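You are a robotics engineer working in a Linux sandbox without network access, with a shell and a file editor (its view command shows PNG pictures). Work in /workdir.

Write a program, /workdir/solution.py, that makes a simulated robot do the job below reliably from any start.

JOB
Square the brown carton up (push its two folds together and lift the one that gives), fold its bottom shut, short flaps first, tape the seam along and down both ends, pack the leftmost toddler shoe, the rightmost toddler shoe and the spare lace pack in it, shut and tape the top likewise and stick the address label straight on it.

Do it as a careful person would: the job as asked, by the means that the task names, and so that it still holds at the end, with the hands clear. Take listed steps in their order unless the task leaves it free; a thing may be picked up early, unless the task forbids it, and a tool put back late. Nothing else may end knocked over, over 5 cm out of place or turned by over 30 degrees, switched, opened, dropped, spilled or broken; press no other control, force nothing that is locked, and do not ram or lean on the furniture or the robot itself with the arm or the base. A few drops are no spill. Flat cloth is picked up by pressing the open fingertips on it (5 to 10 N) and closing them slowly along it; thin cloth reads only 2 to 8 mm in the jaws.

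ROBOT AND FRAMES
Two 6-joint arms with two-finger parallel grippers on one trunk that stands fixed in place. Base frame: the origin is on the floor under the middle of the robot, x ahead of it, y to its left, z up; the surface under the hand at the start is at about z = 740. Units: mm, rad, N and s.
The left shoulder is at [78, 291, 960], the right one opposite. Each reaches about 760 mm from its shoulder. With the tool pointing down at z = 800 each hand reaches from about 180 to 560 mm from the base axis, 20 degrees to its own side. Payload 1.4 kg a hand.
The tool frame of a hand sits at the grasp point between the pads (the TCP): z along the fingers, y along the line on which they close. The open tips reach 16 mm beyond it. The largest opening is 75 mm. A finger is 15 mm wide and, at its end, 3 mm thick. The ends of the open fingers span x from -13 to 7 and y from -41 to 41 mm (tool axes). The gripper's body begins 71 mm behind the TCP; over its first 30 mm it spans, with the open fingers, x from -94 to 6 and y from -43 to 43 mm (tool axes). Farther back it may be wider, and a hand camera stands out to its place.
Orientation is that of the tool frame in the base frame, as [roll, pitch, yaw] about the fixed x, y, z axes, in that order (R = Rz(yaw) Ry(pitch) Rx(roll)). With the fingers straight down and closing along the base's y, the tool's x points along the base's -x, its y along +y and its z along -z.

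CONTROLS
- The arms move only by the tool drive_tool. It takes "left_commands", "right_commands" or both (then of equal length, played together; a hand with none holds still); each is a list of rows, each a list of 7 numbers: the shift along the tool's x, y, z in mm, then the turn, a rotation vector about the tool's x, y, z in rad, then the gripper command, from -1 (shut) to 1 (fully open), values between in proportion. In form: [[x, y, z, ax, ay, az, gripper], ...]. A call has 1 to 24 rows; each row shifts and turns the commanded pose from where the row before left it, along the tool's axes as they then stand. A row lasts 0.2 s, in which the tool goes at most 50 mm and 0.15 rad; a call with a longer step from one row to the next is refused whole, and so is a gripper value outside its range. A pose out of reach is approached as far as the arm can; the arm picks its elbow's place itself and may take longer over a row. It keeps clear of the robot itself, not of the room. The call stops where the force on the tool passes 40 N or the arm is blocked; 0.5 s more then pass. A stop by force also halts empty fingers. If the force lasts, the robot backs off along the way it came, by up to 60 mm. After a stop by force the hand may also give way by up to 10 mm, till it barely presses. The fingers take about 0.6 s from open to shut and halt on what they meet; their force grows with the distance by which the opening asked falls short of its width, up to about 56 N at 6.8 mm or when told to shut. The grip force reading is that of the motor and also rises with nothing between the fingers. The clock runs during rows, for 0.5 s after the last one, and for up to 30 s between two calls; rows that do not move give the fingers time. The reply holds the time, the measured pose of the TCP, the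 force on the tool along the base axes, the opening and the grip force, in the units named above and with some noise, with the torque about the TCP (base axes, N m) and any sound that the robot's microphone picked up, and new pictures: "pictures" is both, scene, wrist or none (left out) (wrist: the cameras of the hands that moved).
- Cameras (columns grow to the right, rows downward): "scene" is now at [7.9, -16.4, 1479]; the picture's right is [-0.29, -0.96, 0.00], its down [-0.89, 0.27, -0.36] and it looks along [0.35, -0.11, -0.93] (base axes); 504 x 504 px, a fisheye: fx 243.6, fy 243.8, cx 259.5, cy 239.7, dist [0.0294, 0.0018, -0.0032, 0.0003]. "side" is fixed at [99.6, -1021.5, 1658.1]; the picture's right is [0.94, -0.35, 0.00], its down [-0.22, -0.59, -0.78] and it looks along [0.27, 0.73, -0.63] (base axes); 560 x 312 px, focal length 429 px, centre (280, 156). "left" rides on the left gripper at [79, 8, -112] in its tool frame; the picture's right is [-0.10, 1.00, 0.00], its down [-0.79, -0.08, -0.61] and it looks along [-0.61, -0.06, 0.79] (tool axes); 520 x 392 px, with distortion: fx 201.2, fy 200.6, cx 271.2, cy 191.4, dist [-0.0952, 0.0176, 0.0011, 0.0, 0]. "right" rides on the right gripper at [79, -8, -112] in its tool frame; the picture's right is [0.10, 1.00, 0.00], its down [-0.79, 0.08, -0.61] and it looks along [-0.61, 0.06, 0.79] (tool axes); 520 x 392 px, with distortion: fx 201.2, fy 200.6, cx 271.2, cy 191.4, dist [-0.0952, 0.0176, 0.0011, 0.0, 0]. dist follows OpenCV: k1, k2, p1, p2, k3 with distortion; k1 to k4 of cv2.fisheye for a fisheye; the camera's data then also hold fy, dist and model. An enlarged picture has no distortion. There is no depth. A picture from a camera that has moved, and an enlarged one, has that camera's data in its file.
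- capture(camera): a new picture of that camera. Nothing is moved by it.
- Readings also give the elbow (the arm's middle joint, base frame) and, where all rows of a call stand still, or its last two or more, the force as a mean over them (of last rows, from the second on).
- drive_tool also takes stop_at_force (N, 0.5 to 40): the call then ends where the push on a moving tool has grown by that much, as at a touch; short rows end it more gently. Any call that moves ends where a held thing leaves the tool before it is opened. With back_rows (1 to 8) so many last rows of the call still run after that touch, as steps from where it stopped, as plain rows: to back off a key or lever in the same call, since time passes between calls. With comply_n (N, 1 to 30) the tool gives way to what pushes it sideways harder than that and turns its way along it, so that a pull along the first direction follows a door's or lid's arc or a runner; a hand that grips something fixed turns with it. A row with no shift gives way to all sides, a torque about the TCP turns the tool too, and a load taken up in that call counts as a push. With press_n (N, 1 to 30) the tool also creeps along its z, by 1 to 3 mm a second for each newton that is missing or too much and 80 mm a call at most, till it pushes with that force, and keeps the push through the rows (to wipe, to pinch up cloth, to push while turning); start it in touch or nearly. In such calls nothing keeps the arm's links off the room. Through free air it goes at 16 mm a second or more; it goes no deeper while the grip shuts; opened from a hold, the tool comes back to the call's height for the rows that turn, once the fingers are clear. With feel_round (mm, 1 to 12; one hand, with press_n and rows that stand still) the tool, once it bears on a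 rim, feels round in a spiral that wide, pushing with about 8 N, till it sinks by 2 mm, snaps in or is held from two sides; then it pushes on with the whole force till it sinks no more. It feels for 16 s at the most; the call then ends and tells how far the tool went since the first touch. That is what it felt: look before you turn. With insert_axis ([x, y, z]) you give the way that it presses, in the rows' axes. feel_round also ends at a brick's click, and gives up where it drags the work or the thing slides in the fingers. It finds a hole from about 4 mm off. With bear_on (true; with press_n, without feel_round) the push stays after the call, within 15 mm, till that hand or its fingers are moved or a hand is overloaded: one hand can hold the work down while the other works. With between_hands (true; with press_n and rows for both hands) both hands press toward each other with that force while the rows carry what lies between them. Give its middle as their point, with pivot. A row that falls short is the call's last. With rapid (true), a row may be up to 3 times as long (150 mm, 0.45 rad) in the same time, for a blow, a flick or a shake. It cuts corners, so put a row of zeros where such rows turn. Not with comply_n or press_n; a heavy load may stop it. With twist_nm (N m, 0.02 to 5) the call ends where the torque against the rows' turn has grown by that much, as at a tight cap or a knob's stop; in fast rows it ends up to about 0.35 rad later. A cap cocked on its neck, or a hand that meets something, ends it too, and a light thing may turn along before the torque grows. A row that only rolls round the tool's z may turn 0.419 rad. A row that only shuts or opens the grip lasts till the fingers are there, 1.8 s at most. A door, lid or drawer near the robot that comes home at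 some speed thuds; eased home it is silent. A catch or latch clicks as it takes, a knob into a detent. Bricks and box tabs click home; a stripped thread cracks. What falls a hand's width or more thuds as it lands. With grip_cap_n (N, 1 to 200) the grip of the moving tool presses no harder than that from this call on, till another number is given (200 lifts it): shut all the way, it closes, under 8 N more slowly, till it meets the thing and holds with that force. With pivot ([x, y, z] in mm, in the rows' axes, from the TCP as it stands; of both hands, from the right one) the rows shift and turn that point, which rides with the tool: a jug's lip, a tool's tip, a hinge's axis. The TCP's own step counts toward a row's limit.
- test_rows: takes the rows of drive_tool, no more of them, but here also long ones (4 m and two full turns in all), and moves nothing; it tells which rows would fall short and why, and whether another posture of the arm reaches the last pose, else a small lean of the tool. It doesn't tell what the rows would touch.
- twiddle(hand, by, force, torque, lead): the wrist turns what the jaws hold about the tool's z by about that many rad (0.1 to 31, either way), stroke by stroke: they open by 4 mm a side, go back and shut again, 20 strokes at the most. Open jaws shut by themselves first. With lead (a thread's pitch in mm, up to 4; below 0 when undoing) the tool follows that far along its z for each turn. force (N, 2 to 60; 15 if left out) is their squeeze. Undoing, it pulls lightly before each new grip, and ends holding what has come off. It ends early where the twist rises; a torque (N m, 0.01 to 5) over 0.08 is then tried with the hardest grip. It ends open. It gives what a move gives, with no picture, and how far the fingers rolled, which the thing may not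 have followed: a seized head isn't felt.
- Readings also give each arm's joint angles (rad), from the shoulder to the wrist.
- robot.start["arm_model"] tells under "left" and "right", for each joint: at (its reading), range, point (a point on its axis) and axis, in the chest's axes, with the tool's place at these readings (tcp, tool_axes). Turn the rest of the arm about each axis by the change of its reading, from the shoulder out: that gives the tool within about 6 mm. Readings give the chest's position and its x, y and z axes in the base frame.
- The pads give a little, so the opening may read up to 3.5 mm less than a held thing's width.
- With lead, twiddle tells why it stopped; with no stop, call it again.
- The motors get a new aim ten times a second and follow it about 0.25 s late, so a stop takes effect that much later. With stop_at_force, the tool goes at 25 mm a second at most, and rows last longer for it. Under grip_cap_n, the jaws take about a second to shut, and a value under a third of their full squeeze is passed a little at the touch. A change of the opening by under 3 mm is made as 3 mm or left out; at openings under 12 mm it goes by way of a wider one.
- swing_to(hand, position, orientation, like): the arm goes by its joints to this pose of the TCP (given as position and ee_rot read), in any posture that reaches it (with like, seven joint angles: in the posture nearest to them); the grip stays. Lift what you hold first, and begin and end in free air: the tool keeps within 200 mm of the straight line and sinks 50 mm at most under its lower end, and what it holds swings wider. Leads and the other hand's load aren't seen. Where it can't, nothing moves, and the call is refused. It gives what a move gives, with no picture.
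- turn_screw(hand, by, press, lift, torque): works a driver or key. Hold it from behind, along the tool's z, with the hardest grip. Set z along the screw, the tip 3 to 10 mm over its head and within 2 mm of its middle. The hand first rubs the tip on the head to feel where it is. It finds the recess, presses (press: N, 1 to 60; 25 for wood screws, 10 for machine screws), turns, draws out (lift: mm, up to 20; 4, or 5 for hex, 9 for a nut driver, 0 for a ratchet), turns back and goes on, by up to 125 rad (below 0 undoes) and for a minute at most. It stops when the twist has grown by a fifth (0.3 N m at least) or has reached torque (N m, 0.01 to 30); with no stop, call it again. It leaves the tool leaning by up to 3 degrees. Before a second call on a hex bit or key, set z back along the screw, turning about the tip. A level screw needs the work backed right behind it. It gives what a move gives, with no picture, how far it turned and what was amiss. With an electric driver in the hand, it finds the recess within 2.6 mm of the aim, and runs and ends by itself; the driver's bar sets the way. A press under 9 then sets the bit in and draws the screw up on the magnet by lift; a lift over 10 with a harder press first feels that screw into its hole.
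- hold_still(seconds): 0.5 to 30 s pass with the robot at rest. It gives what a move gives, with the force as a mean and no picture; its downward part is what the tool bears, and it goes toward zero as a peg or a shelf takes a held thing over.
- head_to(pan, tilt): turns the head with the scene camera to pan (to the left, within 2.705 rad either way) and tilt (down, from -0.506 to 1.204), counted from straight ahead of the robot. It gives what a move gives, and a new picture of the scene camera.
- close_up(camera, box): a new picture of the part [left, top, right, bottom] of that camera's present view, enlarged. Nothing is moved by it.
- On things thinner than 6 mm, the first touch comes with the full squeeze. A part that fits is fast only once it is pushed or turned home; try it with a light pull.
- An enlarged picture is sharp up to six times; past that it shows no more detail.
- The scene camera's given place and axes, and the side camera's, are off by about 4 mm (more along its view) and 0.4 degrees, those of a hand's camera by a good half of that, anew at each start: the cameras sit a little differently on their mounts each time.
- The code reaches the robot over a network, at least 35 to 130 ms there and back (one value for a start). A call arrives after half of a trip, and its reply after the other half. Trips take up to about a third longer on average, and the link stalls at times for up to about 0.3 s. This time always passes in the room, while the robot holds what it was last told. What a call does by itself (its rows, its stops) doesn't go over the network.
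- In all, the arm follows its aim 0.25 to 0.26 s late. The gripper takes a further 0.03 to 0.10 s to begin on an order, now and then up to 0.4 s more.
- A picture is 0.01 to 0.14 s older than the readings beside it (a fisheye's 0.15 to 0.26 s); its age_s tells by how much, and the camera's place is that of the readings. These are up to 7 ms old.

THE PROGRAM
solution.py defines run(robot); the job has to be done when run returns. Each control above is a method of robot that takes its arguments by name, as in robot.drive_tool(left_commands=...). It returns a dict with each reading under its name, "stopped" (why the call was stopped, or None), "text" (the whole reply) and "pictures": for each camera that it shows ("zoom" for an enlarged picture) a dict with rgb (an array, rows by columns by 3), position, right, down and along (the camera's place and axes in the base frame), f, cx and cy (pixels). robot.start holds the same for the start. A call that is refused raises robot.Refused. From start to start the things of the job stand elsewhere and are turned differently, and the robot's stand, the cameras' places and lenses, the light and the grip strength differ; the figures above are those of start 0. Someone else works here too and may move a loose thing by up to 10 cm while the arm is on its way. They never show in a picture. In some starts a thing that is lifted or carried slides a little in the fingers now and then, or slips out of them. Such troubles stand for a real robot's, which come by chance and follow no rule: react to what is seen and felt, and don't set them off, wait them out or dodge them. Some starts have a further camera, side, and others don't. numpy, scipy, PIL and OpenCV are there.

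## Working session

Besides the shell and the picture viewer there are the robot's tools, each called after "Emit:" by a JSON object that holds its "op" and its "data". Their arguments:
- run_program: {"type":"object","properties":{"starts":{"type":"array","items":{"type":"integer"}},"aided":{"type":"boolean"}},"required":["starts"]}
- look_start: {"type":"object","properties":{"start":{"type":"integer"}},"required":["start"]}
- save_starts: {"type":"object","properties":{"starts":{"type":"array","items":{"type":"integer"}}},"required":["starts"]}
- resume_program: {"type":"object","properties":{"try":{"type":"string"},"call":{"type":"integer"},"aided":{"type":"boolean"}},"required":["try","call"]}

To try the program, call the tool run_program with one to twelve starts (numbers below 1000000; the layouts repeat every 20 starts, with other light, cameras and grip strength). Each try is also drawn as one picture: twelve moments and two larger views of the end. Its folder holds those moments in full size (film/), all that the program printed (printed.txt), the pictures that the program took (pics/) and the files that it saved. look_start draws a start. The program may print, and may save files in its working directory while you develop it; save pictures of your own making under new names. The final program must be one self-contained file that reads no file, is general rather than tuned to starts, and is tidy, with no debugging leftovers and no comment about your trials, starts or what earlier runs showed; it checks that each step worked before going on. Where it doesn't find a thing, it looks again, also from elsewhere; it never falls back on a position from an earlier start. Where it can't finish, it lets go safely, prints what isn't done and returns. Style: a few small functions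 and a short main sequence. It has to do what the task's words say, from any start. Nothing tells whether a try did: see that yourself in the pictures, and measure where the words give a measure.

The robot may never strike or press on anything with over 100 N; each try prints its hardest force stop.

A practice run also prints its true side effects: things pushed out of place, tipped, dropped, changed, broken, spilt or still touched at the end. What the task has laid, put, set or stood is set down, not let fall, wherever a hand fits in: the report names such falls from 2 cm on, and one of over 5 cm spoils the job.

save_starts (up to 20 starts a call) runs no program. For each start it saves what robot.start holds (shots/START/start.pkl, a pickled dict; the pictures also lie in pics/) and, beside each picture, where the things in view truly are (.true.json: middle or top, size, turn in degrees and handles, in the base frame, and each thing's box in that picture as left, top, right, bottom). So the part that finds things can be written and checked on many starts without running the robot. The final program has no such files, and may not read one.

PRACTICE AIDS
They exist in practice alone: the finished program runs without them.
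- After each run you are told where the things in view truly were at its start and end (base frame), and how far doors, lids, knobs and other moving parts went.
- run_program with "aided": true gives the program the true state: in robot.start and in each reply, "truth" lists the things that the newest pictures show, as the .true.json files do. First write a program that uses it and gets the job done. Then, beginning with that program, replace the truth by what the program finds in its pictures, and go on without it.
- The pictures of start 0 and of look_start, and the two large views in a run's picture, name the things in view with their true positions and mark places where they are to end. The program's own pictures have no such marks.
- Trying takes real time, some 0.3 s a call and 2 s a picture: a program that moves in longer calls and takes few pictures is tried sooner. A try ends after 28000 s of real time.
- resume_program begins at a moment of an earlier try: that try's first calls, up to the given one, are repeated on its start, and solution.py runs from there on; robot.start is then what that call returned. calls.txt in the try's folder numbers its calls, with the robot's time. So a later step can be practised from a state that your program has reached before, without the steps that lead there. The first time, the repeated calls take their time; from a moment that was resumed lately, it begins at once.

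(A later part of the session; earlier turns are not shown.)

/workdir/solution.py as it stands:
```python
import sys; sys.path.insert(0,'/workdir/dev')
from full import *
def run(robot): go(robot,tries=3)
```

```bash
cd /workdir; ls; wc -l sol/*.py dev/*.py; ls runs | tail -15
```

```text
dev
looks
pics
runs
shots
sol
solution.py
start0
tools
v
   380 sol/a_base.py
   466 sol/b_see.py
   201 sol/c_flat.py
   309 sol/d_box.py
   214 sol/e_tape.py
    94 sol/f_pack.py
   112 sol/g_label.py
    69 sol/h_run.py
    23 dev/calplan.py
    45 dev/calplan2.py
    43 dev/calplan3.py
    17 dev/calplan4.py
    34 dev/cam.py
    33 dev/col.py
     9 dev/d0.py
    11 dev/exp043.py
    29 dev/exp067.py
    29 dev/exp072.py
    22 dev/fitcol.py
    91 dev/full.py
    50 dev/gun.py
   116 dev/harness.py
   204 dev/job.py
    47 dev/kin.py
    64 dev/mock.py
    20 dev/plan2.py
    16 dev/plan3.py
    20 dev/plan4.py
    22 dev/plan5.py
    35 dev/plan_flaps.py
    27 dev/plan_tape.py
   122 dev/rig.py
     3 dev/stub.py
    23 dev/styles.py
  3000 total
104_start195
104_start198
104_start199
105_start200
105_start201
105_start202
105_start204
105_start206
105_start209
105_start210
105_start211
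105_start212
105_start213
105_start214
105_start216
```

```bash
cd /workdir; cat sol/a_base.py
```

```text
"""Set up, tape, pack, shut and label a carton with two arms. Units: mm, N, degrees (joints in rad)."""
import re
from collections import namedtuple
from contextlib import suppress

import cv2
import numpy as np
from scipy.ndimage import correlate
from scipy.optimize import least_squares, minimize
from scipy.spatial.transform import Rotation

TABLE = 740.0
X, Y, Z = np.eye(3)
NIL = np.zeros(3)
TIP = np.array([-3.0, 0.0, 13.0])    # middle of the shut fingertips, tool axes

# The tool's point `at` is to be at `point` and push with `push` there; jaw is the opening (None: as it is).
Goal = namedtuple("Goal", "point turn jaw push at", defaults=(None, NIL, TIP))


class Trouble(Exception):
    """A step did not work."""


# ---------------------------------------------------------------- geometry

def vec(*values):
    return np.array(values, float)


def unit(v):
    return v / np.linalg.norm(v)


def sin(deg):
    return np.sin(np.radians(deg))


def cos(deg):
    return np.cos(np.radians(deg))


def heading(deg):
    return vec(cos(deg), sin(deg), 0)


def bearing(v):
    return np.degrees(np.arctan2(v[1], v[0]))


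def wrap(deg, period=360):
    return (deg + period / 2) % period - period / 2


def spin(axis, deg):
    """Matrix of a turn about a unit axis."""
    k = np.array([[0, -axis[2], axis[1]], [axis[2], 0, -axis[0]], [-axis[1], axis[0], 0]])
    return np.eye(3) + sin(deg) * k + (1 - cos(deg)) * k @ k


def turn_between(one, other):
    return Rotation.from_matrix(one.T @ other).as_rotvec()


def tool(fingers, camera):
    """Tool axes from the way that the fingers point and the side that the camera is on."""
    z = unit(fingers)
    x = unit(camera - z * (camera @ z))
    return np.c_[x, np.cross(z, x), z]


def slant(toward, deg):
    """Straight down, swung by deg toward a level direction."""
    return toward * sin(deg) - Z * cos(deg)


class Frame:
    """An upright frame: its origin and the heading of its x axis."""

    def __init__(self, x, y, z, deg):
        self.origin, self.deg, self.turn = vec(x, y, z), deg, spin(Z, deg)

    def at(self, points):
        return self.origin + np.asarray(points) @ self.turn.T

    def local(self, points):
        return (points - self.origin) @ self.turn

    def moved(self, *by):
        return Frame(*self.at(by), self.deg)

    def turned(self, deg):
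        return Frame(*self.origin, self.deg + deg)

    def toward(self, other, part):
        return Frame(*self.origin + (other.origin - self.origin) * part, self.deg + (other.deg - self.deg) * part)

    def apart(self, other):
        """About how far the corners of a carton go from one frame to the other."""
        return np.hypot(*(other.origin - self.origin)[:2]) + 2.5 * abs(other.deg - self.deg)

    def goal(self, point, turn, jaw=None, push=NIL, at=TIP):
        return Goal(self.at(point), self.turn @ turn, jaw, self.turn @ push, at)


def grid(*axes):
    return np.stack(np.meshgrid(*axes, indexing="ij"), -1).reshape(-1, len(axes)).astype(float)


def patch(x0, x1, y0, y1, z=0):
    """Points all over a level rectangle."""
    return grid(np.linspace(x0, x1, 2 + int(x1 - x0) // 25), np.linspace(y0, y1, 2 + int(y1 - y0) // 25), [z])


# ---------------------------------------------------------------- arms

SIDE = {"left": 1, "right": -1}
SHOULDER = {"left": vec(60, 300, 960), "right": vec(60, -300, 960)}
UPPER_ARM, FOREARM, FOREARM_BEND, WRIST = 264.0, np.hypot(245, 60), np.arctan2(60, 245), 74.0
WRIST_TO_TCP = vec(44, 0, 166.3)
HAND_CORNERS = np.r_[[vec(79, 0, -114)], grid([-90, 2], [-39, 39], [-86])]     # the camera and the gripper's body
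GUARDED = np.r_[grid([-80, -2], [-47, 47], [-64]), grid([-29, 1], [-39, 39], [-37])]     # what the robot keeps off itself
PLATE_CORNER = vec(165, 430, 860)
WALLS = []        # frames of the walls that have been seen; the room lies to the right of their x axes
HANGING = np.diag([-1.0, 1.0, -1.0])
LOW = vec(-2.58, -1.53, 0.40, -1.53, 0.04, -2.05)
HIGH = vec(3.01, 2.05, 3.05, 1.53, 3.10, 2.05)
STIFFNESS = vec(80, 80, 80, 10, 10, 10)               # N m / rad
FRICTION = vec(5, 10, 9, 7, 7, 6) / 1000              # how far a moving joint trails its command
FLAWLESS = np.zeros(11)       # an arm's flaws: what its joint readings are off by, and the shift and tilt of its foot


def foot(hand, flaws):
    """Where an arm's first joint is, and how it is tilted."""
    return SHOULDER[hand] + flaws[6:9], spin(X, flaws[9]) @ spin(Y, flaws[10])


def forward(hand, q, flaws=FLAWLESS):
    """TCP, tool axes, and a point and the direction of each joint's axis."""
    k, d, (base, tilt) = SIDE[hand], np.degrees(q) + flaws[:6], foot(hand, flaws)
    swivel = tilt @ spin(Z, -k * d[0])
    shoulder = base + swivel @ (20 * X)
    elbow = shoulder + swivel @ spin(Y, d[1]) @ (UPPER_ARM * Z)
    knuckle = elbow + swivel @ spin(Y, d[1] + d[2] - 90) @ vec(245, 0, 60)
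    pitched = swivel @ spin(Y, d[1] + d[2] + d[3] - 180)
    wrist = knuckle - pitched @ (WRIST * Z)
    yawed = pitched @ spin(X, k * (d[4] - 90))
    turn = yawed @ spin(Z, k * d[5]) @ HANGING
    points = np.array([base, shoulder, elbow, knuckle, wrist, wrist])
    axes = np.array([-k * tilt[:, 2], swivel[:, 1], swivel[:, 1], swivel[:, 1], k * pitched[:, 0], k * yawed[:, 2]])
    return wrist + turn @ WRIST_TO_TCP, turn, points, axes


def inverse(hand, tcp, turn, flaws=FLAWLESS):
    """Joint angles for a pose, whatever their ranges; too far out, the elbow comes out straight."""
    base, tilt = foot(hand, flaws)
    k, wrist = SIDE[hand], (tcp - turn @ WRIST_TO_TCP - base) @ tilt
    swivel = bearing(wrist)
    m = spin(Z, -swivel) @ tilt.T @ turn @ HANGING
    pitch = np.arctan2(m[0, 2], m[2, 2])
    out, up = np.hypot(*wrist[:2]) - 20 + WRIST * np.sin(pitch), wrist[2] + WRIST * np.cos(pitch)
    span = np.clip(np.hypot(out, up), 20, UPPER_ARM + FOREARM - 1e-3)
    lift = np.arctan2(out, up) - np.arccos((UPPER_ARM**2 + span**2 - FOREARM**2) / (2 * UPPER_ARM * span))
    elbow = np.pi + FOREARM_BEND - np.arccos((UPPER_ARM**2 + FOREARM**2 - span**2) / (2 * UPPER_ARM * FOREARM))
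    return vec(-k * np.radians(swivel), lift, elbow, wrap(pitch - lift - elbow + np.pi, 2 * np.pi),
               np.pi / 2 - k * np.arcsin(np.clip(m[1, 2], -1, 1)), k * np.arctan2(m[1, 0], m[1, 1])) - np.radians(flaws[:6])


def arm_balls(tcp, turn, points, axes):
    """Middles and radii of balls round the elbow, the wrist, its motor and the hand."""
    motor = points[4] + np.cross(axes[3], points[3] - points[4]) * 0.95
    return np.r_[points[2:5], [motor], tcp + HAND_CORNERS @ turn.T], vec(80, 55, 52, 48, 33, 17, 17, 17, 17)


def outside(beyond):
    """How far points are from a block, by how far they are beyond its faces."""
    return np.linalg.norm(beyond.clip(0), axis=1) + beyond.max(1).clip(None, 0)


def overlaps(hand, q, flaws):
    """By how much an arm comes too near to the head's mast, the plate that it stands on, and the walls."""
    arm, (read, turn) = forward(hand, q, flaws), forward(hand, q)[:2]
    links = np.r_[np.linspace(*arm[2][2:4], 5), arm[2][4:5]]
    balls, radii = arm_balls(*arm)
    gaps = outside(abs(np.r_[balls, read + GUARDED @ turn.T]) - PLATE_CORNER) - np.r_[radii, [21] * len(GUARDED)]
    return vec(101 - np.hypot(links[:, 0] + 35, links[:, 1]).min(), -gaps.min(),
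               *[(wall.local(balls)[:, 1] + radii).max() for wall in WALLS]).clip(0)


def posture(hand, goal, flaws=FLAWLESS):
    """Joint angles for a goal; near a limit the tool leans about its point as little as needed."""
    q, low, high = inverse(hand, goal.point - goal.turn @ goal.at, goal.turn, flaws), LOW + 0.06, HIGH - 0.06
    if (q > low).all() and (q < high).all() and not overlaps(hand, q, flaws).any():
        return q

    def miss(q):
        tcp, turn = forward(hand, q, flaws)[:2]
        return np.r_[tcp + turn @ goal.at - goal.point, 15 * turn_between(goal.turn, turn), overlaps(hand, q, flaws) / 3]
    fit = least_squares(miss, np.clip(q, low + 0.05, high - 0.05), bounds=(low, high), xtol=1e-5)
    if np.linalg.norm(fit.fun[:3]) > 8:
        raise Trouble(f"the {hand} hand can't reach {goal.point.round()}")
    return fit.x


def lean(hand, goal):
    """By how many degrees the tool has to lean to get to a goal."""
    try:
        return np.degrees(np.linalg.norm(turn_between(goal.turn, forward(hand, posture(hand, goal))[1])))
    except Trouble:
        return 180


def jacobian(hand, q, at):
    """Metres that the tool's point `at` moves for each rad of each joint."""
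    tcp, turn, points, axes = forward(hand, q)
    return np.cross(axes, tcp + turn @ at - points).T / 1000


class Arm:
    """What one soft arm has been told, and what it takes to make it land or push where it should."""

    def __init__(self, hand, reading):
        self.hand, self.flaws = hand, FLAWLESS
        self.read(reading)
        self.jaw = np.clip(self.opening, 0, 75)
        self.load = (NIL, 0.0)        # where a held thing's weight acts (tool axes), and how much
        self.source = None            # the goal at which it was taken
        self.restart()

    def read(self, reply):
        turn = Rotation.from_euler("xyz", reply[self.hand + "_ee_rot"]).as_matrix()
        self.angles = inverse(self.hand, vec(*reply[self.hand + "_position"]), turn)
        self.tcp, self.turn = forward(self.hand, self.angles, self.flaws)[:2]
        self.opening, self.joints = reply[self.hand + "_grip_width"], reply[self.hand + "_joint angles"]

    def restart(self):
        self.goal = Goal(self.place(), self.turn)
        self.wish = self.told = self.angles
        self.rub, self.trim = np.zeros(6), NIL

    def place(self, at=TIP):
        return self.tcp + self.turn @ at

    def miss(self):
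        return self.goal.point - self.place(self.goal.at)

    def aim(self, goal):
        """Joint command for a goal: its posture, plus what the push, the load and the friction take."""
        q = posture(self.hand, goal, self.flaws)
        torque = jacobian(self.hand, q, goal.at).T @ (goal.push + self.trim)
        torque += jacobian(self.hand, q, self.load[0]).T @ (Z * self.load[1])
        wish = q + torque / STIFFNESS
        self.rub = np.clip(self.rub + (wish - self.wish) / 0.006, -1, 1)
        self.goal, self.wish, self.jaw = goal, wish, self.jaw if goal.jaw is None else goal.jaw
        return np.clip(wish + self.rub * FRICTION, LOW + 0.01, HIGH - 0.01)

    def line_to(self, goal, count):
        """Goals on the straight way to a goal, turned as the joints would have it."""
        start, end = posture(self.hand, self.goal, self.flaws), posture(self.hand, goal, self.flaws)
        tcp, turn = forward(self.hand, start, self.flaws)[:2]
        return [goal._replace(point=point, turn=forward(self.hand, q, self.flaws)[1]) for point, q in
                zip(np.linspace(tcp + turn @ goal.at, goal.point, count + 1), np.linspace(start, end, count + 1))][1:-1] + [goal]

    def rows_to(self, q, count):
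        poses = [forward(self.hand, self.told + (q - self.told) * i / count)[:2] for i in range(count + 1)]
        return [[*(r0.T @ (p1 - p0)), *turn_between(r0, r1), self.jaw / 37.5 - 1]
                for (p0, r0), (p1, r1) in zip(poses, poses[1:])]

    def stiffness(self):
        """The force for each mm that the goal's point is held off it."""
        j = jacobian(self.hand, self.angles, self.goal.at)
        return np.linalg.inv(j / STIFFNESS @ j.T) / 1000

    def strain(self):
        """The force that the arm spends on top of the goal's push."""
        return self.trim + self.stiffness() @ self.miss()

    def learn(self, most):
        trim = 0.25 * self.trim + 0.75 * self.strain()
        self.trim = trim * min(1, most / (np.linalg.norm(trim) + 1e-9))


class Arms:
    def __init__(self, robot):
        self.robot = robot
        self.left, self.right = Arm("left", robot.start), Arm("right", robot.start)
        self.heard, self.astray = "", set(SIDE)

    def __getitem__(self, hand):
        return getattr(self, hand)

    def call(self, name, **arguments):
        try:
            reply = getattr(self.robot, name)(**arguments)
        except self.robot.Refused as refusal:
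            raise Trouble(f"{name} was refused: {refusal}")
        if "left_position" in reply:
            self.left.read(reply)
            self.right.read(reply)
        return reply

    def drive(self, rows, **options):
        """A row that falls short ends its call; if it is by little, the other rows are sent again."""
        self.heard, done, short = "", 0, 0
        while done < len(next(iter(rows.values()))):
            commands = {f"{hand}_commands": np.array(r[done:done + 24]).tolist() for hand, r in rows.items()}
            reply = self.call("drive_tool", pictures="none", **commands, **options)
            self.heard += reply["text"].partition("heard:")[2]
            last = re.search(r"\(row (\d+):.*?short by ([\d.]+) mm", reply["text"])
            done, short = (done + int(last[1]), short + 3 + float(last[2])) if last else (done + 24, short)
            if reply["stopped"] or last:
                self.astray |= rows.keys()
            if reply["stopped"] or short > 18:
                for hand in rows:
                    self[hand].restart()
                raise Trouble(reply["stopped"] or "an arm fell short")

    def regain(self, hands):
        """Rows count from the last command, so where that isn't known exactly it is given anew."""
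        for hand in sorted(self.astray.intersection(hands)):
            tcp, turn = forward(hand, self[hand].told)[:2]
            with suppress(Trouble):
                self.call("swing_to", hand=hand, position=tcp.tolist(), like=list(self[hand].joints),
                          orientation=Rotation.from_matrix(turn).as_euler("xyz").tolist())
                self.astray.remove(hand)

    def move(self, *steps, speed=30, wait=0, trim=0):
        """Go through steps, each {hand: Goal}, at speed mm a row. With trim, what was missed at the end
        is made up for in the following moves, by so many newtons at most."""
        hands = [hand for hand in SIDE if any(hand in step for step in steps)]
        rows = {hand: [] for hand in hands}
        for hand in hands if not trim else ():
            self[hand].trim = NIL
        for step in steps:
            aims = {h: self[h].aim(step[h]) if h in step else self[h].told for h in hands}
            count = 1
            while True:
                part = np.array([self[h].rows_to(aims[h], count) for h in hands])
                over = max(np.linalg.norm(part[..., :3], axis=2).max() / speed,
                           np.linalg.norm(part[..., 3:6], axis=2).max() / min(0.145, 0.03 + speed / 250))
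                if over <= 1:
                    break
                count = max(count + 1, int(count * over))
            for hand, more in zip(hands, part):
                rows[hand] += more.tolist()
                self[hand].told = aims[hand]
        for hand in hands:
            rows[hand] += [[0] * 6 + rows[hand][-1][6:]] * wait
        self.drive(rows)
        for hand in hands if trim else ():
            self[hand].learn(trim)

    def travel(self, step, speed=45):
        """Go a long way in free air."""
        lines = {hand: self[hand].line_to(goal, 7) for hand, goal in step.items()}
        self.move(*[dict(zip(lines, goals)) for goals in zip(*lines.values())], speed=speed)
        self.regain(step)

    def settle(self, step, speed=20, within=2.5):
        """Go to a step in free air and correct the landing."""
        for hand in step:
            self[hand].trim = NIL
        for _ in range(3):
            self.move(step, speed=speed, trim=4)
            miss = max(np.linalg.norm(self[hand].miss()) for hand in step)
            if miss < within:
                break
        if miss > 22:
            raise Trouble("something is in the way of a hand")

    def shift(self, speed=20, **by):
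        """Shift hands from their last goals, and stop pushing."""
        self.move({h: self[h].goal._replace(point=self[h].goal.point + d, push=NIL) for h, d in by.items()},
                  speed=speed)

    def grip(self, hand, jaw, most=200):
        """Open or shut the jaws where the hand is, and tell the opening."""
        self[hand].jaw = jaw
        self.drive({hand: [[0] * 6 + [jaw / 37.5 - 1]] * 3}, grip_cap_n=most)
        return self[hand].opening
```

```bash
cd /workdir; cat sol/f_pack.py sol/h_run.py
```

```text
# ---------------------------------------------------------------- packing

Grasp = namedtuple("Grasp", "height squeeze turns tilts end")
GRASPS = {SHOE.name: Grasp(30, 25, [0], (28, 36, 44, 20, 12), vec(-40, 0, 12)),
          PACK.name: Grasp(23, 16, (0, 180), (40, 44, 32, 25, 14, 4, -10), vec(-22, 0, 0))}
FLOOR = -46.5


def at_thing(thing, kind, tilt, up=0, jaw=None):
    return {"left": thing.goal(Z * (GRASPS[kind.name].height + up), aslant(tilt, 0, 180), jaw, NIL, NIL)}


def over_thing(thing, kind, tilt, up=0):
    return at_thing(thing.moved(-tilt, 0, 0), kind, tilt, 72 + up, 75)


def awkward(step, box, height):
    """How far a hand has to lean for a step, plus how much too near its arm comes to a carton of this height."""
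    (hand, goal), = step.items()
    if lean(hand, goal) > 30:
        return 180
    balls, radii = arm_balls(*forward(hand, posture(hand, goal)))
    gap = (outside(abs(box.local(balls)) - [124, 89, height]) - radii).min()
    return lean(hand, goal) + max(0, 22 - gap) / 2


def best_grasp(kind, source, box, *later):
    """The turn and the tilt of the left hand that suit a thing's place best, and its later ones too,
    and how awkward they are."""
    def fault(grasp):
        turn, tilt = grasp
        return max(3, *[awkward(step(source.turned(turn), kind, tilt), box, TOP + 86) for step in (over_thing, at_thing)],
                   *[lean("left", at_thing(place, kind, tilt)["left"]) / 3 for place in later])
    best = min(grid(GRASPS[kind.name].turns, GRASPS[kind.name].tilts), key=fault)
    return *best, fault(best)


def take(arms, eyes, kind, turn, tilt, off=NIL):
    """Grip the leftmost thing of a kind, so far off its middle. Tell the way from it to where the arm is at ease."""
    def above(thing, up):
        return over_thing(thing.turned(turn).moved(*off), kind, tilt, up)
    thing = come_over(arms, eyes, "left", kind, above).turned(turn).moved(*off)
    if kind is PACK:
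        reach_down(arms, "left", lambda up: at_thing(thing, kind, tilt, up))
    else:
        arms.move(at_thing(thing, kind, tilt), speed=10, trim=2)
    if not 30 < arms.grip("left", 0, GRASPS[kind.name].squeeze) < 68:
        raise Trouble(f"the left hand missed the {kind.name}")
    inward = (SHOULDER["left"] - thing.origin) * [1, 1, 0]
    return unit(inward) * min(1, np.linalg.norm(inward) / 150 - 2)


def fetch(arms, eyes, kind):
    """Take a far thing by its near end and draw it nearer. Tell where it is then."""
    nearer = take(arms, eyes, kind, 0, 48, GRASPS[kind.name].end)
    arms.shift(10, left=45 * nearer + 6 * Z)
    arms.shift(6, left=-6 * Z)
    arms.grip("left", 70)
    arms.shift(20, left=30 * nearer + 90 * Z)
    thing = eyes.places[kind.name][0]
    thing.origin += 45 * nearer
    return thing


def pack(arms, eyes, kind, x, y, up=0):
    """Lower a thing through the middle of the opening, then aside and against the right wall."""
    box, thing = eyes.carton(), whereabouts(arms, eyes, kind)
    for _ in range(3):
        if best_grasp(kind, thing, box)[2] > 12 and np.linalg.norm(thing.origin - SHOULDER["left"]) > 550:
            thing = fetch(arms, eyes, kind)
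    turn, tilt, _ = best_grasp(kind, thing, box, box.moved(x, y, FLOOR + up), box.moved(x, 0, FLOOR + 150))
    nearer = take(arms, eyes, kind, turn, tilt)
    arms.left.load, arms.left.source = (NIL, 0.8), arms.left.goal
    arms.shift(15, left=70 * Z)
    arms.shift(25, left=145 * Z + 70 * nearer)

    def at(x, y, up):
        return at_thing(box.moved(x, y, FLOOR), kind, tilt, up)
    arms.travel(at(25, 0, 205), 30)
    arms.settle(at(25, 0, 200))
    arms.move(at(25, 0, 165), at(x, 0, 150), at(x, 0, 74), at(x + 6, y, 72), speed=10, trim=2)
    arms.move(at(x + 6, y, up - 3), speed=8, wait=1, trim=2)
    if arms.left.opening < 20 or arms.left.miss()[2] < -22:
        raise Trouble(f"the {kind.name} hasn't gone into the carton")
    log("pack", tilt, arms.left.opening, arms.left.miss())
    arms.left.load, arms.left.source = (NIL, 0), None
    arms.grip("left", arms.left.opening + 14)
    eyes.places[kind.name].pop(0)
    eyes.chart()
    arms.move(at(x, y, 60), at(x, 0, 85), at(x, 0, 200), speed=15)
    rest_hands(arms)
    spy("packed")


# ---------------------------------------------------------------- the job

STEPS = [
    ("find the things", look_round),
    ("calibrate the left arm", calibrate, "left"),
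    ("calibrate the right arm", calibrate, "right"),
    ("square the carton up", square_up),
    ("stand it bottom up", stand_up),
    ("fold the left bottom flap", fold_left_flap),
    ("fold the right bottom flap", fold_right_flap),
    ("fold the back bottom flap", roll_flap, Y),
    ("fold the front bottom flap", roll_flap, -Y),
    ("tape the bottom", tape),
    ("turn the carton on its end", turn_on_end),
    ("turn it on its bottom", turn_on_bottom),
    ("pack the leftmost shoe", pack, SHOE, 45, 36),
    ("pack the rightmost shoe", pack, SHOE, 45, -36),
    ("pack the lace pack", pack, PACK, 72, 0, 42),
    ("fold the left top flap", fold_left_flap),
    ("fold the right top flap", fold_right_flap),
    ("fold the back top flap", roll_flap, Y, True),
    ("fold the front top flap", roll_flap, -Y),
    ("tape the top", tape),
    ("stick the label on", stick_label),
    ("press the label down", press_label),
]


def let_go(arms):
    """Put back what is carried, let go of the rest and draw the hands away."""
    for arm in (arms.left, arms.right):
        arms.move({arm.hand: Goal(arm.place(), arm.turn)}, speed=10, wait=6)
        if arm.source and arm.opening > 12 > arm.jaw:
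            arms.shift(15, **{arm.hand: Z * max(0, TABLE + 250 - arm.tcp[2])})
            put_back(arms, arm.hand)
        else:
            arm.load = NIL, 0
            arms.grip(arm.hand, min(75, arm.opening + 25))
            arms.shift(15, **{arm.hand: 20 * Z - 50 * arm.turn[:, 2]})
            rest_hands(arms, [arm.hand])
    rest_hands(arms)


def attempt(arms, eyes, step, *arguments):
    """Tell whether a step worked, at one of several tries."""
    for eyes.failures in range(6):
        try:
            step(arms, eyes, *arguments)
            return True
        except Trouble as trouble:
            print("Trouble:", trouble)
            spy("box")
        for _ in range(3):
            with suppress(Trouble):
                let_go(arms)
                break
    return False


def run(robot):
    arms = Arms(robot)
    eyes = Eyes(arms)
    for done, (_, *step) in enumerate(STEPS):
        if not attempt(arms, eyes, *step):
            print("Not done:", "; ".join(name for name, *_ in STEPS[done:]))
            return
    print("The carton is packed, taped and labelled.")
```

```bash
cd /workdir; cat sol/e_tape.py; cat dev/full.py
```

```text
# ---------------------------------------------------------------- taping
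# The gun's frame is at its middle as it lies on its side, with x from the handle to the roller.

ROLLER, HANDLE, GUN_WEIGHT = vec(141, -50, 0), vec(-50, -17.5, -4), (vec(25, 0, 0), 4.6)
GUN_GRASP = tool(slant(X, 5), X)
LANE = np.r_[grid(range(-116, 117, 3), [-6, 6], [TOP + 1]), grid([-124], [-6, 6], range(14, 42, 3))]


def in_hand(point):
    return (point - HANDLE) @ GUN_GRASP


def at_gun(gun, up, jaw=None):
    """The right hand at the gun's handle; close to the robot's plate it comes in aslant."""
    gap = np.linalg.norm((abs(gun.at(HANDLE)) - PLATE_CORNER).clip(0))
    away = spin(X, np.interp(gap, [55, 95], [14, 0]))
    return {"right": gun.goal(HANDLE + 29 * Z + away @ Z * up, away @ GUN_GRASP, jaw, NIL, NIL)}


def whereabouts(arms, eyes, kind):
    """The frame of the leftmost thing of a kind. After a failure it is looked for anew."""
    if eyes.failures:
        with suppress(Trouble):
            look_for(arms, eyes, kind, len(eyes.places[kind.name]))
    return eyes.places[kind.name][0]


def come_over(arms, eyes, hand, kind, above):
    """Bring a hand over the place where a thing was last seen, and make sure of it with the hand's camera."""
    places = eyes.places[kind.name]
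    arms.travel(above(places[0], 150))
    arms.settle(above(places[0], 0), within=4)
    thing = eyes.thing_from(hand, kind)
    if not thing or thing.apart(places[0]) > (28 if kind is SHOE else 45) + 10 * eyes.failures:
        arms.move(above(places[0], 150))
        raise Trouble(f"the {kind.name} isn't where it was")
    places[0] = thing
    return thing


def reach_down(arms, hand, over):
    """Lower the open hand round a low thing till its tips meet the table, and lift them just clear of it."""
    arms.settle(over(6), speed=10)
    for up in range(0, -40, -6):
        arms.move(over(up), speed=6, trim=3)
        if arms[hand].miss()[2] < -4:
            break
    print("   table at", round(up - arms[hand].miss()[2]))
    arms.settle(over(min(4, up - arms[hand].miss()[2] + 6)), speed=6)


def take_gun(arms, eyes):
    whereabouts(arms, eyes, GUN)
    gun = come_over(arms, eyes, "right", GUN, lambda gun, up: at_gun(gun, 70 + 0.7 * up, 56))
    reach_down(arms, "right", lambda up: at_gun(gun, up))
    if not 16 < arms.grip("right", 0) < 28:
        raise Trouble("the right hand missed the tape gun")
    arms.right.load, arms.right.source = (in_hand(GUN_WEIGHT[0]), GUN_WEIGHT[1]), arms.right.source or arms.right.goal
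    arms.move(at_gun(gun, 10), at_gun(gun, 230), speed=14)


def put_back(arms, hand):
    """Set what a hand carries down where it was taken."""
    arm = arms[hand]

    def over(up):
        closing = arm.source.turn[:, 1]
        return {hand: arm.source._replace(point=arm.source.point + up * unit(Z - closing * closing[2]))}
    arms.travel(over(230), 25)
    arms.settle(over(30), speed=15)
    arms.move(over(2), speed=6, trim=2)
    arm.load = NIL, 0
    arms.move(over(0), speed=5, wait=1)
    arms.grip(hand, min(75, arm.opening + 33))
    arms.move(over(50), over(170), speed=20)
    arm.source = None


class Roller:
    """Guides the gun's roller in the carton's frame: by place along a face, by force into it."""

    def __init__(self, arms, box):
        self.arms, self.box, self.at = arms, box, in_hand(ROLLER)
        self.x, self.z, self.force, self.heard = 0, 0, NIL, ""

    def goal(self, x, z, pitch, push=NIL, y=0, yaw=0):
        nose = vec(cos(pitch), 0, -sin(pitch))
        turn = spin(Z, yaw) @ np.c_[nose, np.cross(-Y, nose), -Y] @ GUN_GRASP
        return {"right": self.box.goal(vec(x, y, z), turn, 0, push, self.at)}

    def hover(self, x):
        self.arms.travel(self.goal(x, TABLE + 250 - self.box.origin[2], 90), 25)

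    def go(self, x, z, pitch, push_x=None, push_z=None, speed=6, yaw=0):
        """Where no push is given, the force that the last step lacked is added; sideways it gives way beyond 5 N."""
        push = vec(self.force[0] if push_x is None else push_x, self.force[1], self.force[2] if push_z is None else push_z)
        self.arms.move(self.goal(x, z, pitch, push, 0, yaw), speed=speed)
        self.heard += self.arms.heard
        force = push + self.arms.right.strain() @ self.box.turn
        aside = self.arms.right.stiffness() @ self.box.turn[:, 1] @ self.box.turn
        self.force = np.clip(force - aside / aside[1] * (force[1] - np.clip(force[1], -5, 5)), -30, 30)
        self.x, y, self.z = self.box.local(self.arms.right.place(self.at))
        log("  %d %d %d > %d %d %d F" % (x, z, pitch, self.x, y, self.z), *self.force.round(1), self.arms.heard.split("\n")[0], truly(self))

    def listen(self, end):
        if "rip" not in self.heard:
            raise Trouble(f"no tape ran off at the carton's {end} end")

    def correct(self, x, z):
        """Take the roller to be at (x, z), as felt from the carton's faces."""
        self.at = self.at + self.box.turn @ vec(x - self.x, 0, z - self.z) @ self.arms.right.turn
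        self.x, self.z = x, z

    def align(self, eyes):
        """See how far to the side the roller truly is."""
        arm, across = self.arms.right, self.box.turn[:, 1]
        off = (eyes.roller() - arm.place(self.at)) @ across
        self.at = self.at + off * across @ arm.turn


def side_hold(box, up, press=0, pull=0):
    """The left fingertip on the back flap, out of the gun's way."""
    return {"left": box.goal(vec(-75, 64, TOP + 3 + up), aslant(36, -46, -170), 0, -press * Z - pull * X)}


def tape_first_end(roller):
    """Press the tape on the right end wall, roll up it and over the edge."""
    roller.go(163, 0, 92, 0, 0, speed=15)
    roller.go(146, 0, 92, -1.5)
    for push in (-3, -5.5):
        roller.go(roller.x, 0, 92, push)
    wall = roller.x
    for z in (8, 20, 32):
        roller.go(wall, z, 92, -6)
    roller.listen("right")
    for z in range(38, 100, 5):
        roller.go(wall, z, 92, -2.2)
        if roller.x < wall - 12:
            break
    else:
        raise Trouble("the roller doesn't come over the carton's edge")
    over = roller.z + 4
    for inside in (21, 30):
        roller.go(wall - inside, over, 92, 0, 0)
        roller.go(wall - inside, over - 4, 92, None, -1.5)
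        roller.go(wall - inside, roller.z - 3, 92, None, -7)
        if roller.x < wall - 12:
            break
        roller.go(wall + 4, over + 6, 92, 0, 0)
    roller.go(wall - 40, roller.z, 92, None, -7)
    roller.correct(roller.x + 135 - wall, 65)


def roll_to(roller, x, press=8):
    """The roller doesn't slide sideways, so it is steered the way that it is pushed."""
    pitch = np.interp(x, [-110, -20, 60, 100], [22, 60, 88, 92])
    roller.go(x, roller.z, pitch, None, -press, yaw=-1.3 * roller.force[1])


def tape_far_end(roller):
    """Roll on till the roller drops over the edge, then down the left end wall, and tip the blade into the tape."""
    for x in (*range(45, -91, -15), *range(-104, -180, -7)):
        if x >= -104:
            top = roller.z
        roll_to(roller, x, 8 if x > -100 else 5.5)
        if roller.z < top - 10:
            break
    roller.go(roller.x - 10, top - 28, 18, 0, 0)
    roller.go(roller.x - 3, top - 36, 18)
    roller.go(roller.x, top - 36, 18, 2)
    roller.heard = ""
    for down, pitch in ((36, 18), (46, 20), (55, 23), (62, 27)):
        roller.go(roller.x, top - down, pitch, 5.5)
        if roller.force[2] < -9:
            raise Trouble("the gun catches on the carton's edge")
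    for pitch in range(35, 66, 6):
        roller.go(roller.x, top - down, pitch, 5)
        if "snap" in roller.arms.heard:
            break
    roller.listen("left")
    roller.go(roller.x - 25, top - down, 38, 0, 0, speed=10)
    roller.arms.move(roller.goal(roller.x - 10, top + 25, 38, y=-35), speed=15)


def tape_seam(arms, eyes, box):
    roller = Roller(arms, box)
    roller.hover(125)
    roller.go(165, 95, 92, 0, 0, speed=15)
    roller.go(165, 20, 92, 0, 0, speed=15)
    roller.align(eyes)
    tape_first_end(roller)
    for x in (80, 60):
        roll_to(roller, x)
    arms.move(straddle(box, 35), speed=10)
    arms.move(side_hold(box, 35))
    arms.settle(side_hold(box, 10))
    arms.move(side_hold(box, 0), side_hold(box, 0, 9), side_hold(box, 0, 17, 1.5), speed=6, trim=3)
    tape_far_end(roller)
    roller.hover(100)
    arms.move(side_hold(box, 0), side_hold(box, 60), speed=15)


def tape(arms, eyes):
    if eyes.carton().apart(station(eyes, eyes.box.origin[2])) > 25 and eyes.flaps == AJAR:
        let_go_of_end(arms, steer(arms, eyes, Y, 47, STATIONS), Y, 47)
    take_gun(arms, eyes)
    hold_shut(arms, eyes)
    tape_seam(arms, eyes, eyes.box)
    put_back(arms, "right")
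    rest_hands(arms)
    eyes.carton(SHUT)
    if eyes.tape_on(LANE) < 0.95:
        raise Trouble("the tape doesn't cover the seam")from harness import *
import time
from t_carton import loadpic
NAMES={'shoe':('toddler shoe',90),'lace pack':('spare lace pack',0),'label':('address label',90),'tape gun':('red tape gun',0)}
def true_box(truth,z):
    T={t['name']:t for t in truth or []}; C={}; A=[]; B=[]
    g=lambda n:T.get('brown carton'+n)
    ax=[vec(*g(' %s wall'%n)['axis']) for n in('right','back','left') if g(' %s wall'%n)]
    ax=unit(np.mean(ax,0)) if ax else -X if z==ON_SIDE else Z*np.sign(z-830)
    for n,L,k,h in(('front',A,1,51),('right',B,1,46.6),('back',A,-1,51),('left',B,-1,46.6)):
        w=g('' if n=='front' else ' %s wall'%n)
        for e,sg in(('bottom',1),('top',-1)):
            f=g(' %s %s flap'%(n,e))
            if f: L.append(-k*sg*vec(*f['axis'])); C[n]=vec(*f['pivot'])-sg*h*ax
        if w:
            C[n]=vec(*w['centre'])
            if 'pivot' in w and not L: L.append(k*unit(C[n]-w['pivot']))
    if not C or not(A or B): return None
    a=unit(C['right']-C['left']) if 'left' in C and 'right' in C else unit(np.mean(A,0)) if A else np.cross(np.mean(B,0),ax)
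    b=unit(C['back']-C['front']) if 'back' in C and 'front' in C else unit(np.mean(B,0)) if B else np.cross(ax,a)
    c=np.mean([C[n]-o for n,o in(('right',121*a),('left',-121*a),('back',86*b),('front',-86*b)) if n in C],0)
    now={''.join(w[0] for w in n.split()[2:4]):t['now'] for n,t in sorted(T.items()) if 'now' in t and 'flap' in n}
    return dict(c=c,a=a,b=b,ax=ax,now=now)
def box_text(t): return '(%.0f,%.0f,%.0f,%.0f) th%.0f '%(*t['c'],wrap(bearing(t['a'])+60,180)-60,np.degrees(np.arccos(t['a']@t['b'])))+' '.join('%s%.0f'%kv for kv in t['now'].items() if abs(kv[1])>3.5)
class Dev2(Dev):
    def __init__(s,robot):
        s.tap=Tap(robot); s.arms=Arms(s.tap); s.v={}; S.seen=s.seen; S.spy=s.spy; s.said=None
        if robot.start['time']==0: s.eyes=Eyes(s.arms); return
        s.eyes=Eyes.__new__(Eyes); s.eyes.arms=s.arms; s.eyes.tables={h:[Picture(loadpic('/workdir/runs/093_start23/pics/000_%s.png'%h)).table_colour(MAP[105:205, 90:240])]*7 for h in SIDE}
        for f in sorted(glob.glob('/workdir/runs/*/ck_*.pkl'),key=os.path.getmtime)[::-1]:
            with open(f,'rb') as h:
                d=key(robot.start)-pickle.load(h)
                if -3<d[0]<9 and abs(d[1:]).max()<4:
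                    s.tap.n,s.arms.left,s.arms.right,e,s.v=pickle.load(h); s.eyes.__dict__.update(e); WALLS[:]=[e['corner']] if 'corner' in e else []; print('resumed',f[14:]); return
        raise SystemExit('no checkpoint')
    def keep(s,tag,**more):
        r=s.tap.pic
        pickle.dump(dict(pic=next(iter(r['pictures'].values())),truth=r.get('truth'),arms={h:(s.arms[h].tcp,s.arms[h].turn,s.arms[h].opening) for h in SIDE},ride={h:(s.arms[h].angles,s.arms[h].flaws,s.eyes.errors[h],s.eyes.tables[h]) for h in SIDE},**more),open('d_%03d_%s.pkl'%(s.tap.n,tag.replace(' ','')),'wb'))
    def seen(s,name,p,F,score,match):
        T=s.tap.pic.get('truth') or []; q='' if score>.7 and match>(.8 if name=='carton' else .65) else ' q%.2f/%.2f'%(score,match); cam=next(iter(s.tap.pic['pictures']))[0]
        if name=='carton':
            t=true_box(T,F.origin[2]); s.keep('box',**(t or {}))
            if not t: print('   box?',show(F),F.flaps.round(),q); return
            e=-F.local(t['c'])[:2]; da=wrap(F.deg-bearing(t['a']),180); txt=box_text(t)+(' ERR %s %.0f'%(e.round(),da) if abs(e).max()>6 or abs(da)>2 else '')+q
            if txt!=s.said: print('   box',txt)
            s.said=txt
        elif name=='held': s.keep('held',F=F); print('   held',F[0].round(1),'%.2f'%match)
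        elif name=='near': s.keep('near'); print('   near',F.round(),'%.2f'%match)
        elif name=='roller':
            g=[t for t in T if t['name']=='red tape gun']; A=s.arms.right; G=A.turn@GUN_GRASP.T; r=F
            if g:
                c,h=vec(*g[0]['centre']),vec(*g[0]['handles'][0]); u=unit(h-c); v=unit(np.cross(G[:,2],u)); u0=unit(vec(-93.3,-17.4,0)); r=c+u*(ROLLER@u0)+v*(ROLLER@np.cross(Z,u0))
            s.keep('roller',p=r); print('   roller off %.0f err %.0f m%.2f'%((F-A.place(in_hand(ROLLER)))@G[:,2],(F-r)@G[:,2],match))
        else:
            s.keep(name,F=(*F.origin,F.deg)); n,o=NAMES.get(name,(None,0)); L=[t for t in T if t['name']==n]
            if not L: q and print('  ',cam,name,show(F),q); return
            t=min(L,key=lambda t:np.hypot(*F.local(vec(*t['centre']))[:2])); e=vec(*-F.local(vec(*t['centre']))[:2],wrap(F.deg-t['yaw']-o,180))
            if cam!='z' or q or abs(e).max()>10: print('  ',cam,name,'err',e.round(),q)
    def spy(s,tag):
        if tag in('left','right'): s.tap.capture(camera=tag); s.keep(tag); return
        if tag=='flat':
            F=s.eyes.places[FLAT.name][0]; s.eyes.look(F.origin,100); s.keep('fold'); T={t['name'][13:]:t for t in s.tap.pic.get('truth') or []}
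            print('#fold',[(n[0],*F.local(vec(*T[n]['centre'])).round().tolist()[::2],T[n].get('now')) for n in('left wall','back wall') if n in T],*[F.local(s.arms[h].place(16*Z)).round() for h in SIDE],*[(s.arms[h].goal.push+s.arms[h].strain())@F.turn for h in SIDE]); return
        if not s.eyes.box: return
        s.eyes.look(s.eyes.box.origin+30*Z,75); T=s.tap.pic.get('truth'); t=true_box(T,s.eyes.box.origin[2]); s.keep('spy',**(t or {}))
        if not t: return
        if tag=='packed':
            F=Frame(*t['c'],wrap(bearing(t['a'])+60,180)-60); print('    in box',[(*F.local(vec(*x['centre'])).round().astype(int).tolist(),x['tilt']) for x in T if x['name'] in('toddler shoe','spare lace pack')])
        elif tag=='turn': print('    > c',t['c'].round(),'phi %.0f'%np.degrees(np.arctan2(-t['a'][2],t['a']@heading(-50))),'b %.0f'%(57*t['b'][2]))
        elif tag=='label':
            F=Frame(*t['c'],wrap(bearing(t['a'])+60,180)-60); print('    label',[(*F.local(vec(*x['centre'])).round().astype(int).tolist(),round(wrap(x['yaw']+90-F.deg,180)),x['tilt'],x['foot_top_z']) for x in T if x['name']=='address label'])
        else: print('    >',box_text(t))
def go(robot,until=99,tries=1):
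    d=go1(robot,until,tries); d.eyes.box and d.spy('end'); return d
def go1(robot,until=99,tries=1):
    d=Dev2(robot)
    for i in range(d.v.get('next',0),min(len(STEPS),until+1)):
        try:
            d.eyes.failures=0
            if tries==1: STEPS[i][1](d.arms,d.eyes,*STEPS[i][2:])
            elif not attempt(d.arms,d.eyes,*STEPS[i][1:]): raise Trouble('gave up')
        except Trouble as t: print('TROUBLE',t); return d
        d.v['next']=i+1; d.mark('%d%s'%(i,STEPS[i][1].__name__))
    return d
import builtins,harness
def print(*a,**k):
    if a and str(a[0]).lower().startswith(('trouble','not done')): builtins.print(*a)
    with open('log.txt','a') as f: builtins.print(*a,file=f)
def hush(): S.print=harness.print=print; S.log=lambda *a:print('#',*a)
if 'solution.py' not in os.listdir('.') or os.getcwd()=='/workdir': print=builtins.print
else: hush()
```

```bash
cd /workdir; for s in 204 209 211 212; do echo "=== $s"; sed -n '/== 12/,$p' runs/105_start$s/log.txt | cut -c1-220 | head -45; done
```

```text
=== 204
== 12pack: call 368 t666
   box (396,-138,792,-47) th88 
   l shoe err [ -4. -14.  -2.] 
# pack 28.0 45.9 [ -0.3  10.1 -10.9]
    in box [(34, 33, -13, 4), (50, -28, -13, 0), (-117, 307, -38, 0)]
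== 13pack: call 387 t705
   box (413,-155,792,-48) th88  ERR [7. 3.] 0
   l lace pack err [ 5. -6. -2.] 
   table at 10
Trouble: the lace pack hasn't gone into the carton
    > (428,-169,792,-48) th88 bb90 fb90 lb90 rb90
   box (433,-175,792,-49) th88  ERR [6. 3.] 1
   l lace pack err [ 6. -7. -1.] 
   table at 9
Trouble: the lace pack hasn't gone into the carton
    > (450,-190,792,-50) th88 bb90 fb90 lb90 rb90
   box (457,-200,792,-50) th90 
   l lace pack err [ 7. -7. -2.] 
   table at 9
   ! 478 the left forearm leant on something, up to 6 N
Trouble: the lace pack hasn't gone into the carton
    > (464,-204,792,-51) th88 bb90 fb90 lb90 rb90
   ! 480 the left forearm leant on something, up to 8 N
   box (470,-212,792,-51) th90 
   ! 495 the left forearm leant on something, up to 5 N
   l lace pack err [ 8. -0. -1.] 
   table at 9
   ! 512 the left forearm leant on something, up to 12 N
   ! 513 the left forearm leant on something, up to 24 N
Trouble: the lace pack hasn't gone into the carton
    > (474,-217,798,-51) th88 bb90 fb90 lb90 rb90
   ! 515 the left forearm leant on something, up to 24 N
   ! 517 left hand out of reach, approached as far as the arm can: row 2 (row 2: joint 3 at its end (1 is at the shoulder); short by 23.0 mm and 0.07 rad)
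   ! 518 left hand out of reach, approached as far as the arm can: row 2 (row 2: joint 3 at its end (1 is at the shoulder); short by 4.0 mm and 0.017 rad)
   ! 520 stopped in row 2 (left hand): the arm was blocked; the commanded pose is now the measured one
   ! 522 stopped in row 3 (left hand): the arm was blocked; the commanded pose is now the measured one
   box (477,-219,792,-51) th88 bb90 fb90 lb90 q1.00/0.79
   z lace pack err [230. -62.  32.]  q0.24/0.00
   ! 525 left hand out of reach, approached as far as the arm can: row 1 (row 1: joint 3 at its end (1 is at the shoulder); short by 12.0 mm and 0.017 rad)
   ! 526 left hand out of reach, approached as far as the arm can: row 1 (row 1: joint 3 at its end (1 is at the shoulder); short by 27.0 mm and 0.035 rad)
   ! 527 left hand out of reach, approached as far as the arm can: row 1 (row 1: joint 3 at its end (1 is at the shoulder); short by 21.0 mm and 0.052 rad)
Trouble: an arm fell short
    > (478,-216,792,-51) th88 bb90 fb90 lb90
   ! 531 left hand out of reach, approached as far as the arm can: row 1 (row 1: joint 3 at its end (1 is at the shoulder); short by 10.0 mm and 0.0 rad)
   ! 532 left hand out of reach, approached as far as the arm can: row 1 (row 1: joint 3 at its end (1 is at the shoulder); short by 9.0 mm and 0.0 rad)
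=== 209
=== 211
== 12pack: call 397 t701
   box (365,-175,793,-50) th88  ERR [7. 3.] -0
   l shoe err [-0. -6. -3.] 
# pack 36.0 41.6 [ -3.4   6.6 -10.9]
    in box [(46, 34, -14, 0), (50, -28, -13, 0), (-101, 285, -39, 0)]
== 13pack: call 415 t741
   box (372,-186,793,-50) th88  ERR [6. 2.] 0
   l lace pack err [ 1.  1. -0.] 
   table at -3
Trouble: the lace pack hasn't gone into the carton
    > (379,-192,793,-51) th88 bb90 fb90 lb90 rb90
   box (382,-196,793,-51) th88  ERR [6. 1.] -0
   l lace pack err [ 1.  4. -1.] 
   table at -2
Trouble: the left hand missed the lace pack
    > (382,-196,793,-51) th88 bb90 lb90 rb90
   box (382,-196,793,-51) th88  ERR [6. 2.] 0
Trouble: something is in the way of a hand
    > (382,-196,793,-51) th88 bb90 bt6 lb90 rb90
   box (382,-196,793,-51) th88  ERR [6. 1.] 0
Trouble: something is in the way of a hand
    > (382,-196,793,-51) th88 bb90 bt13 lb90 rb90
   box (379,-198,793,-49) th88 
Trouble: something is in the way of a hand
    > (379,-198,793,-49) th88 bb90 bt16 lb90 rb90
   box (378,-199,793,-49) th88 
   l lace pack err [ 3.  4. -1.] 
   table at 2
   l lace pack err [-1. -2. -0.] 
   table at 1
Trouble: the lace pack hasn't gone into the carton
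    > (374,-224,793,-45) th88 bb90 bt9 fb90 lb90 rb90
TROUBLE gave up
    > (377,-226,793,-46) th88 fb90
=== 212
```

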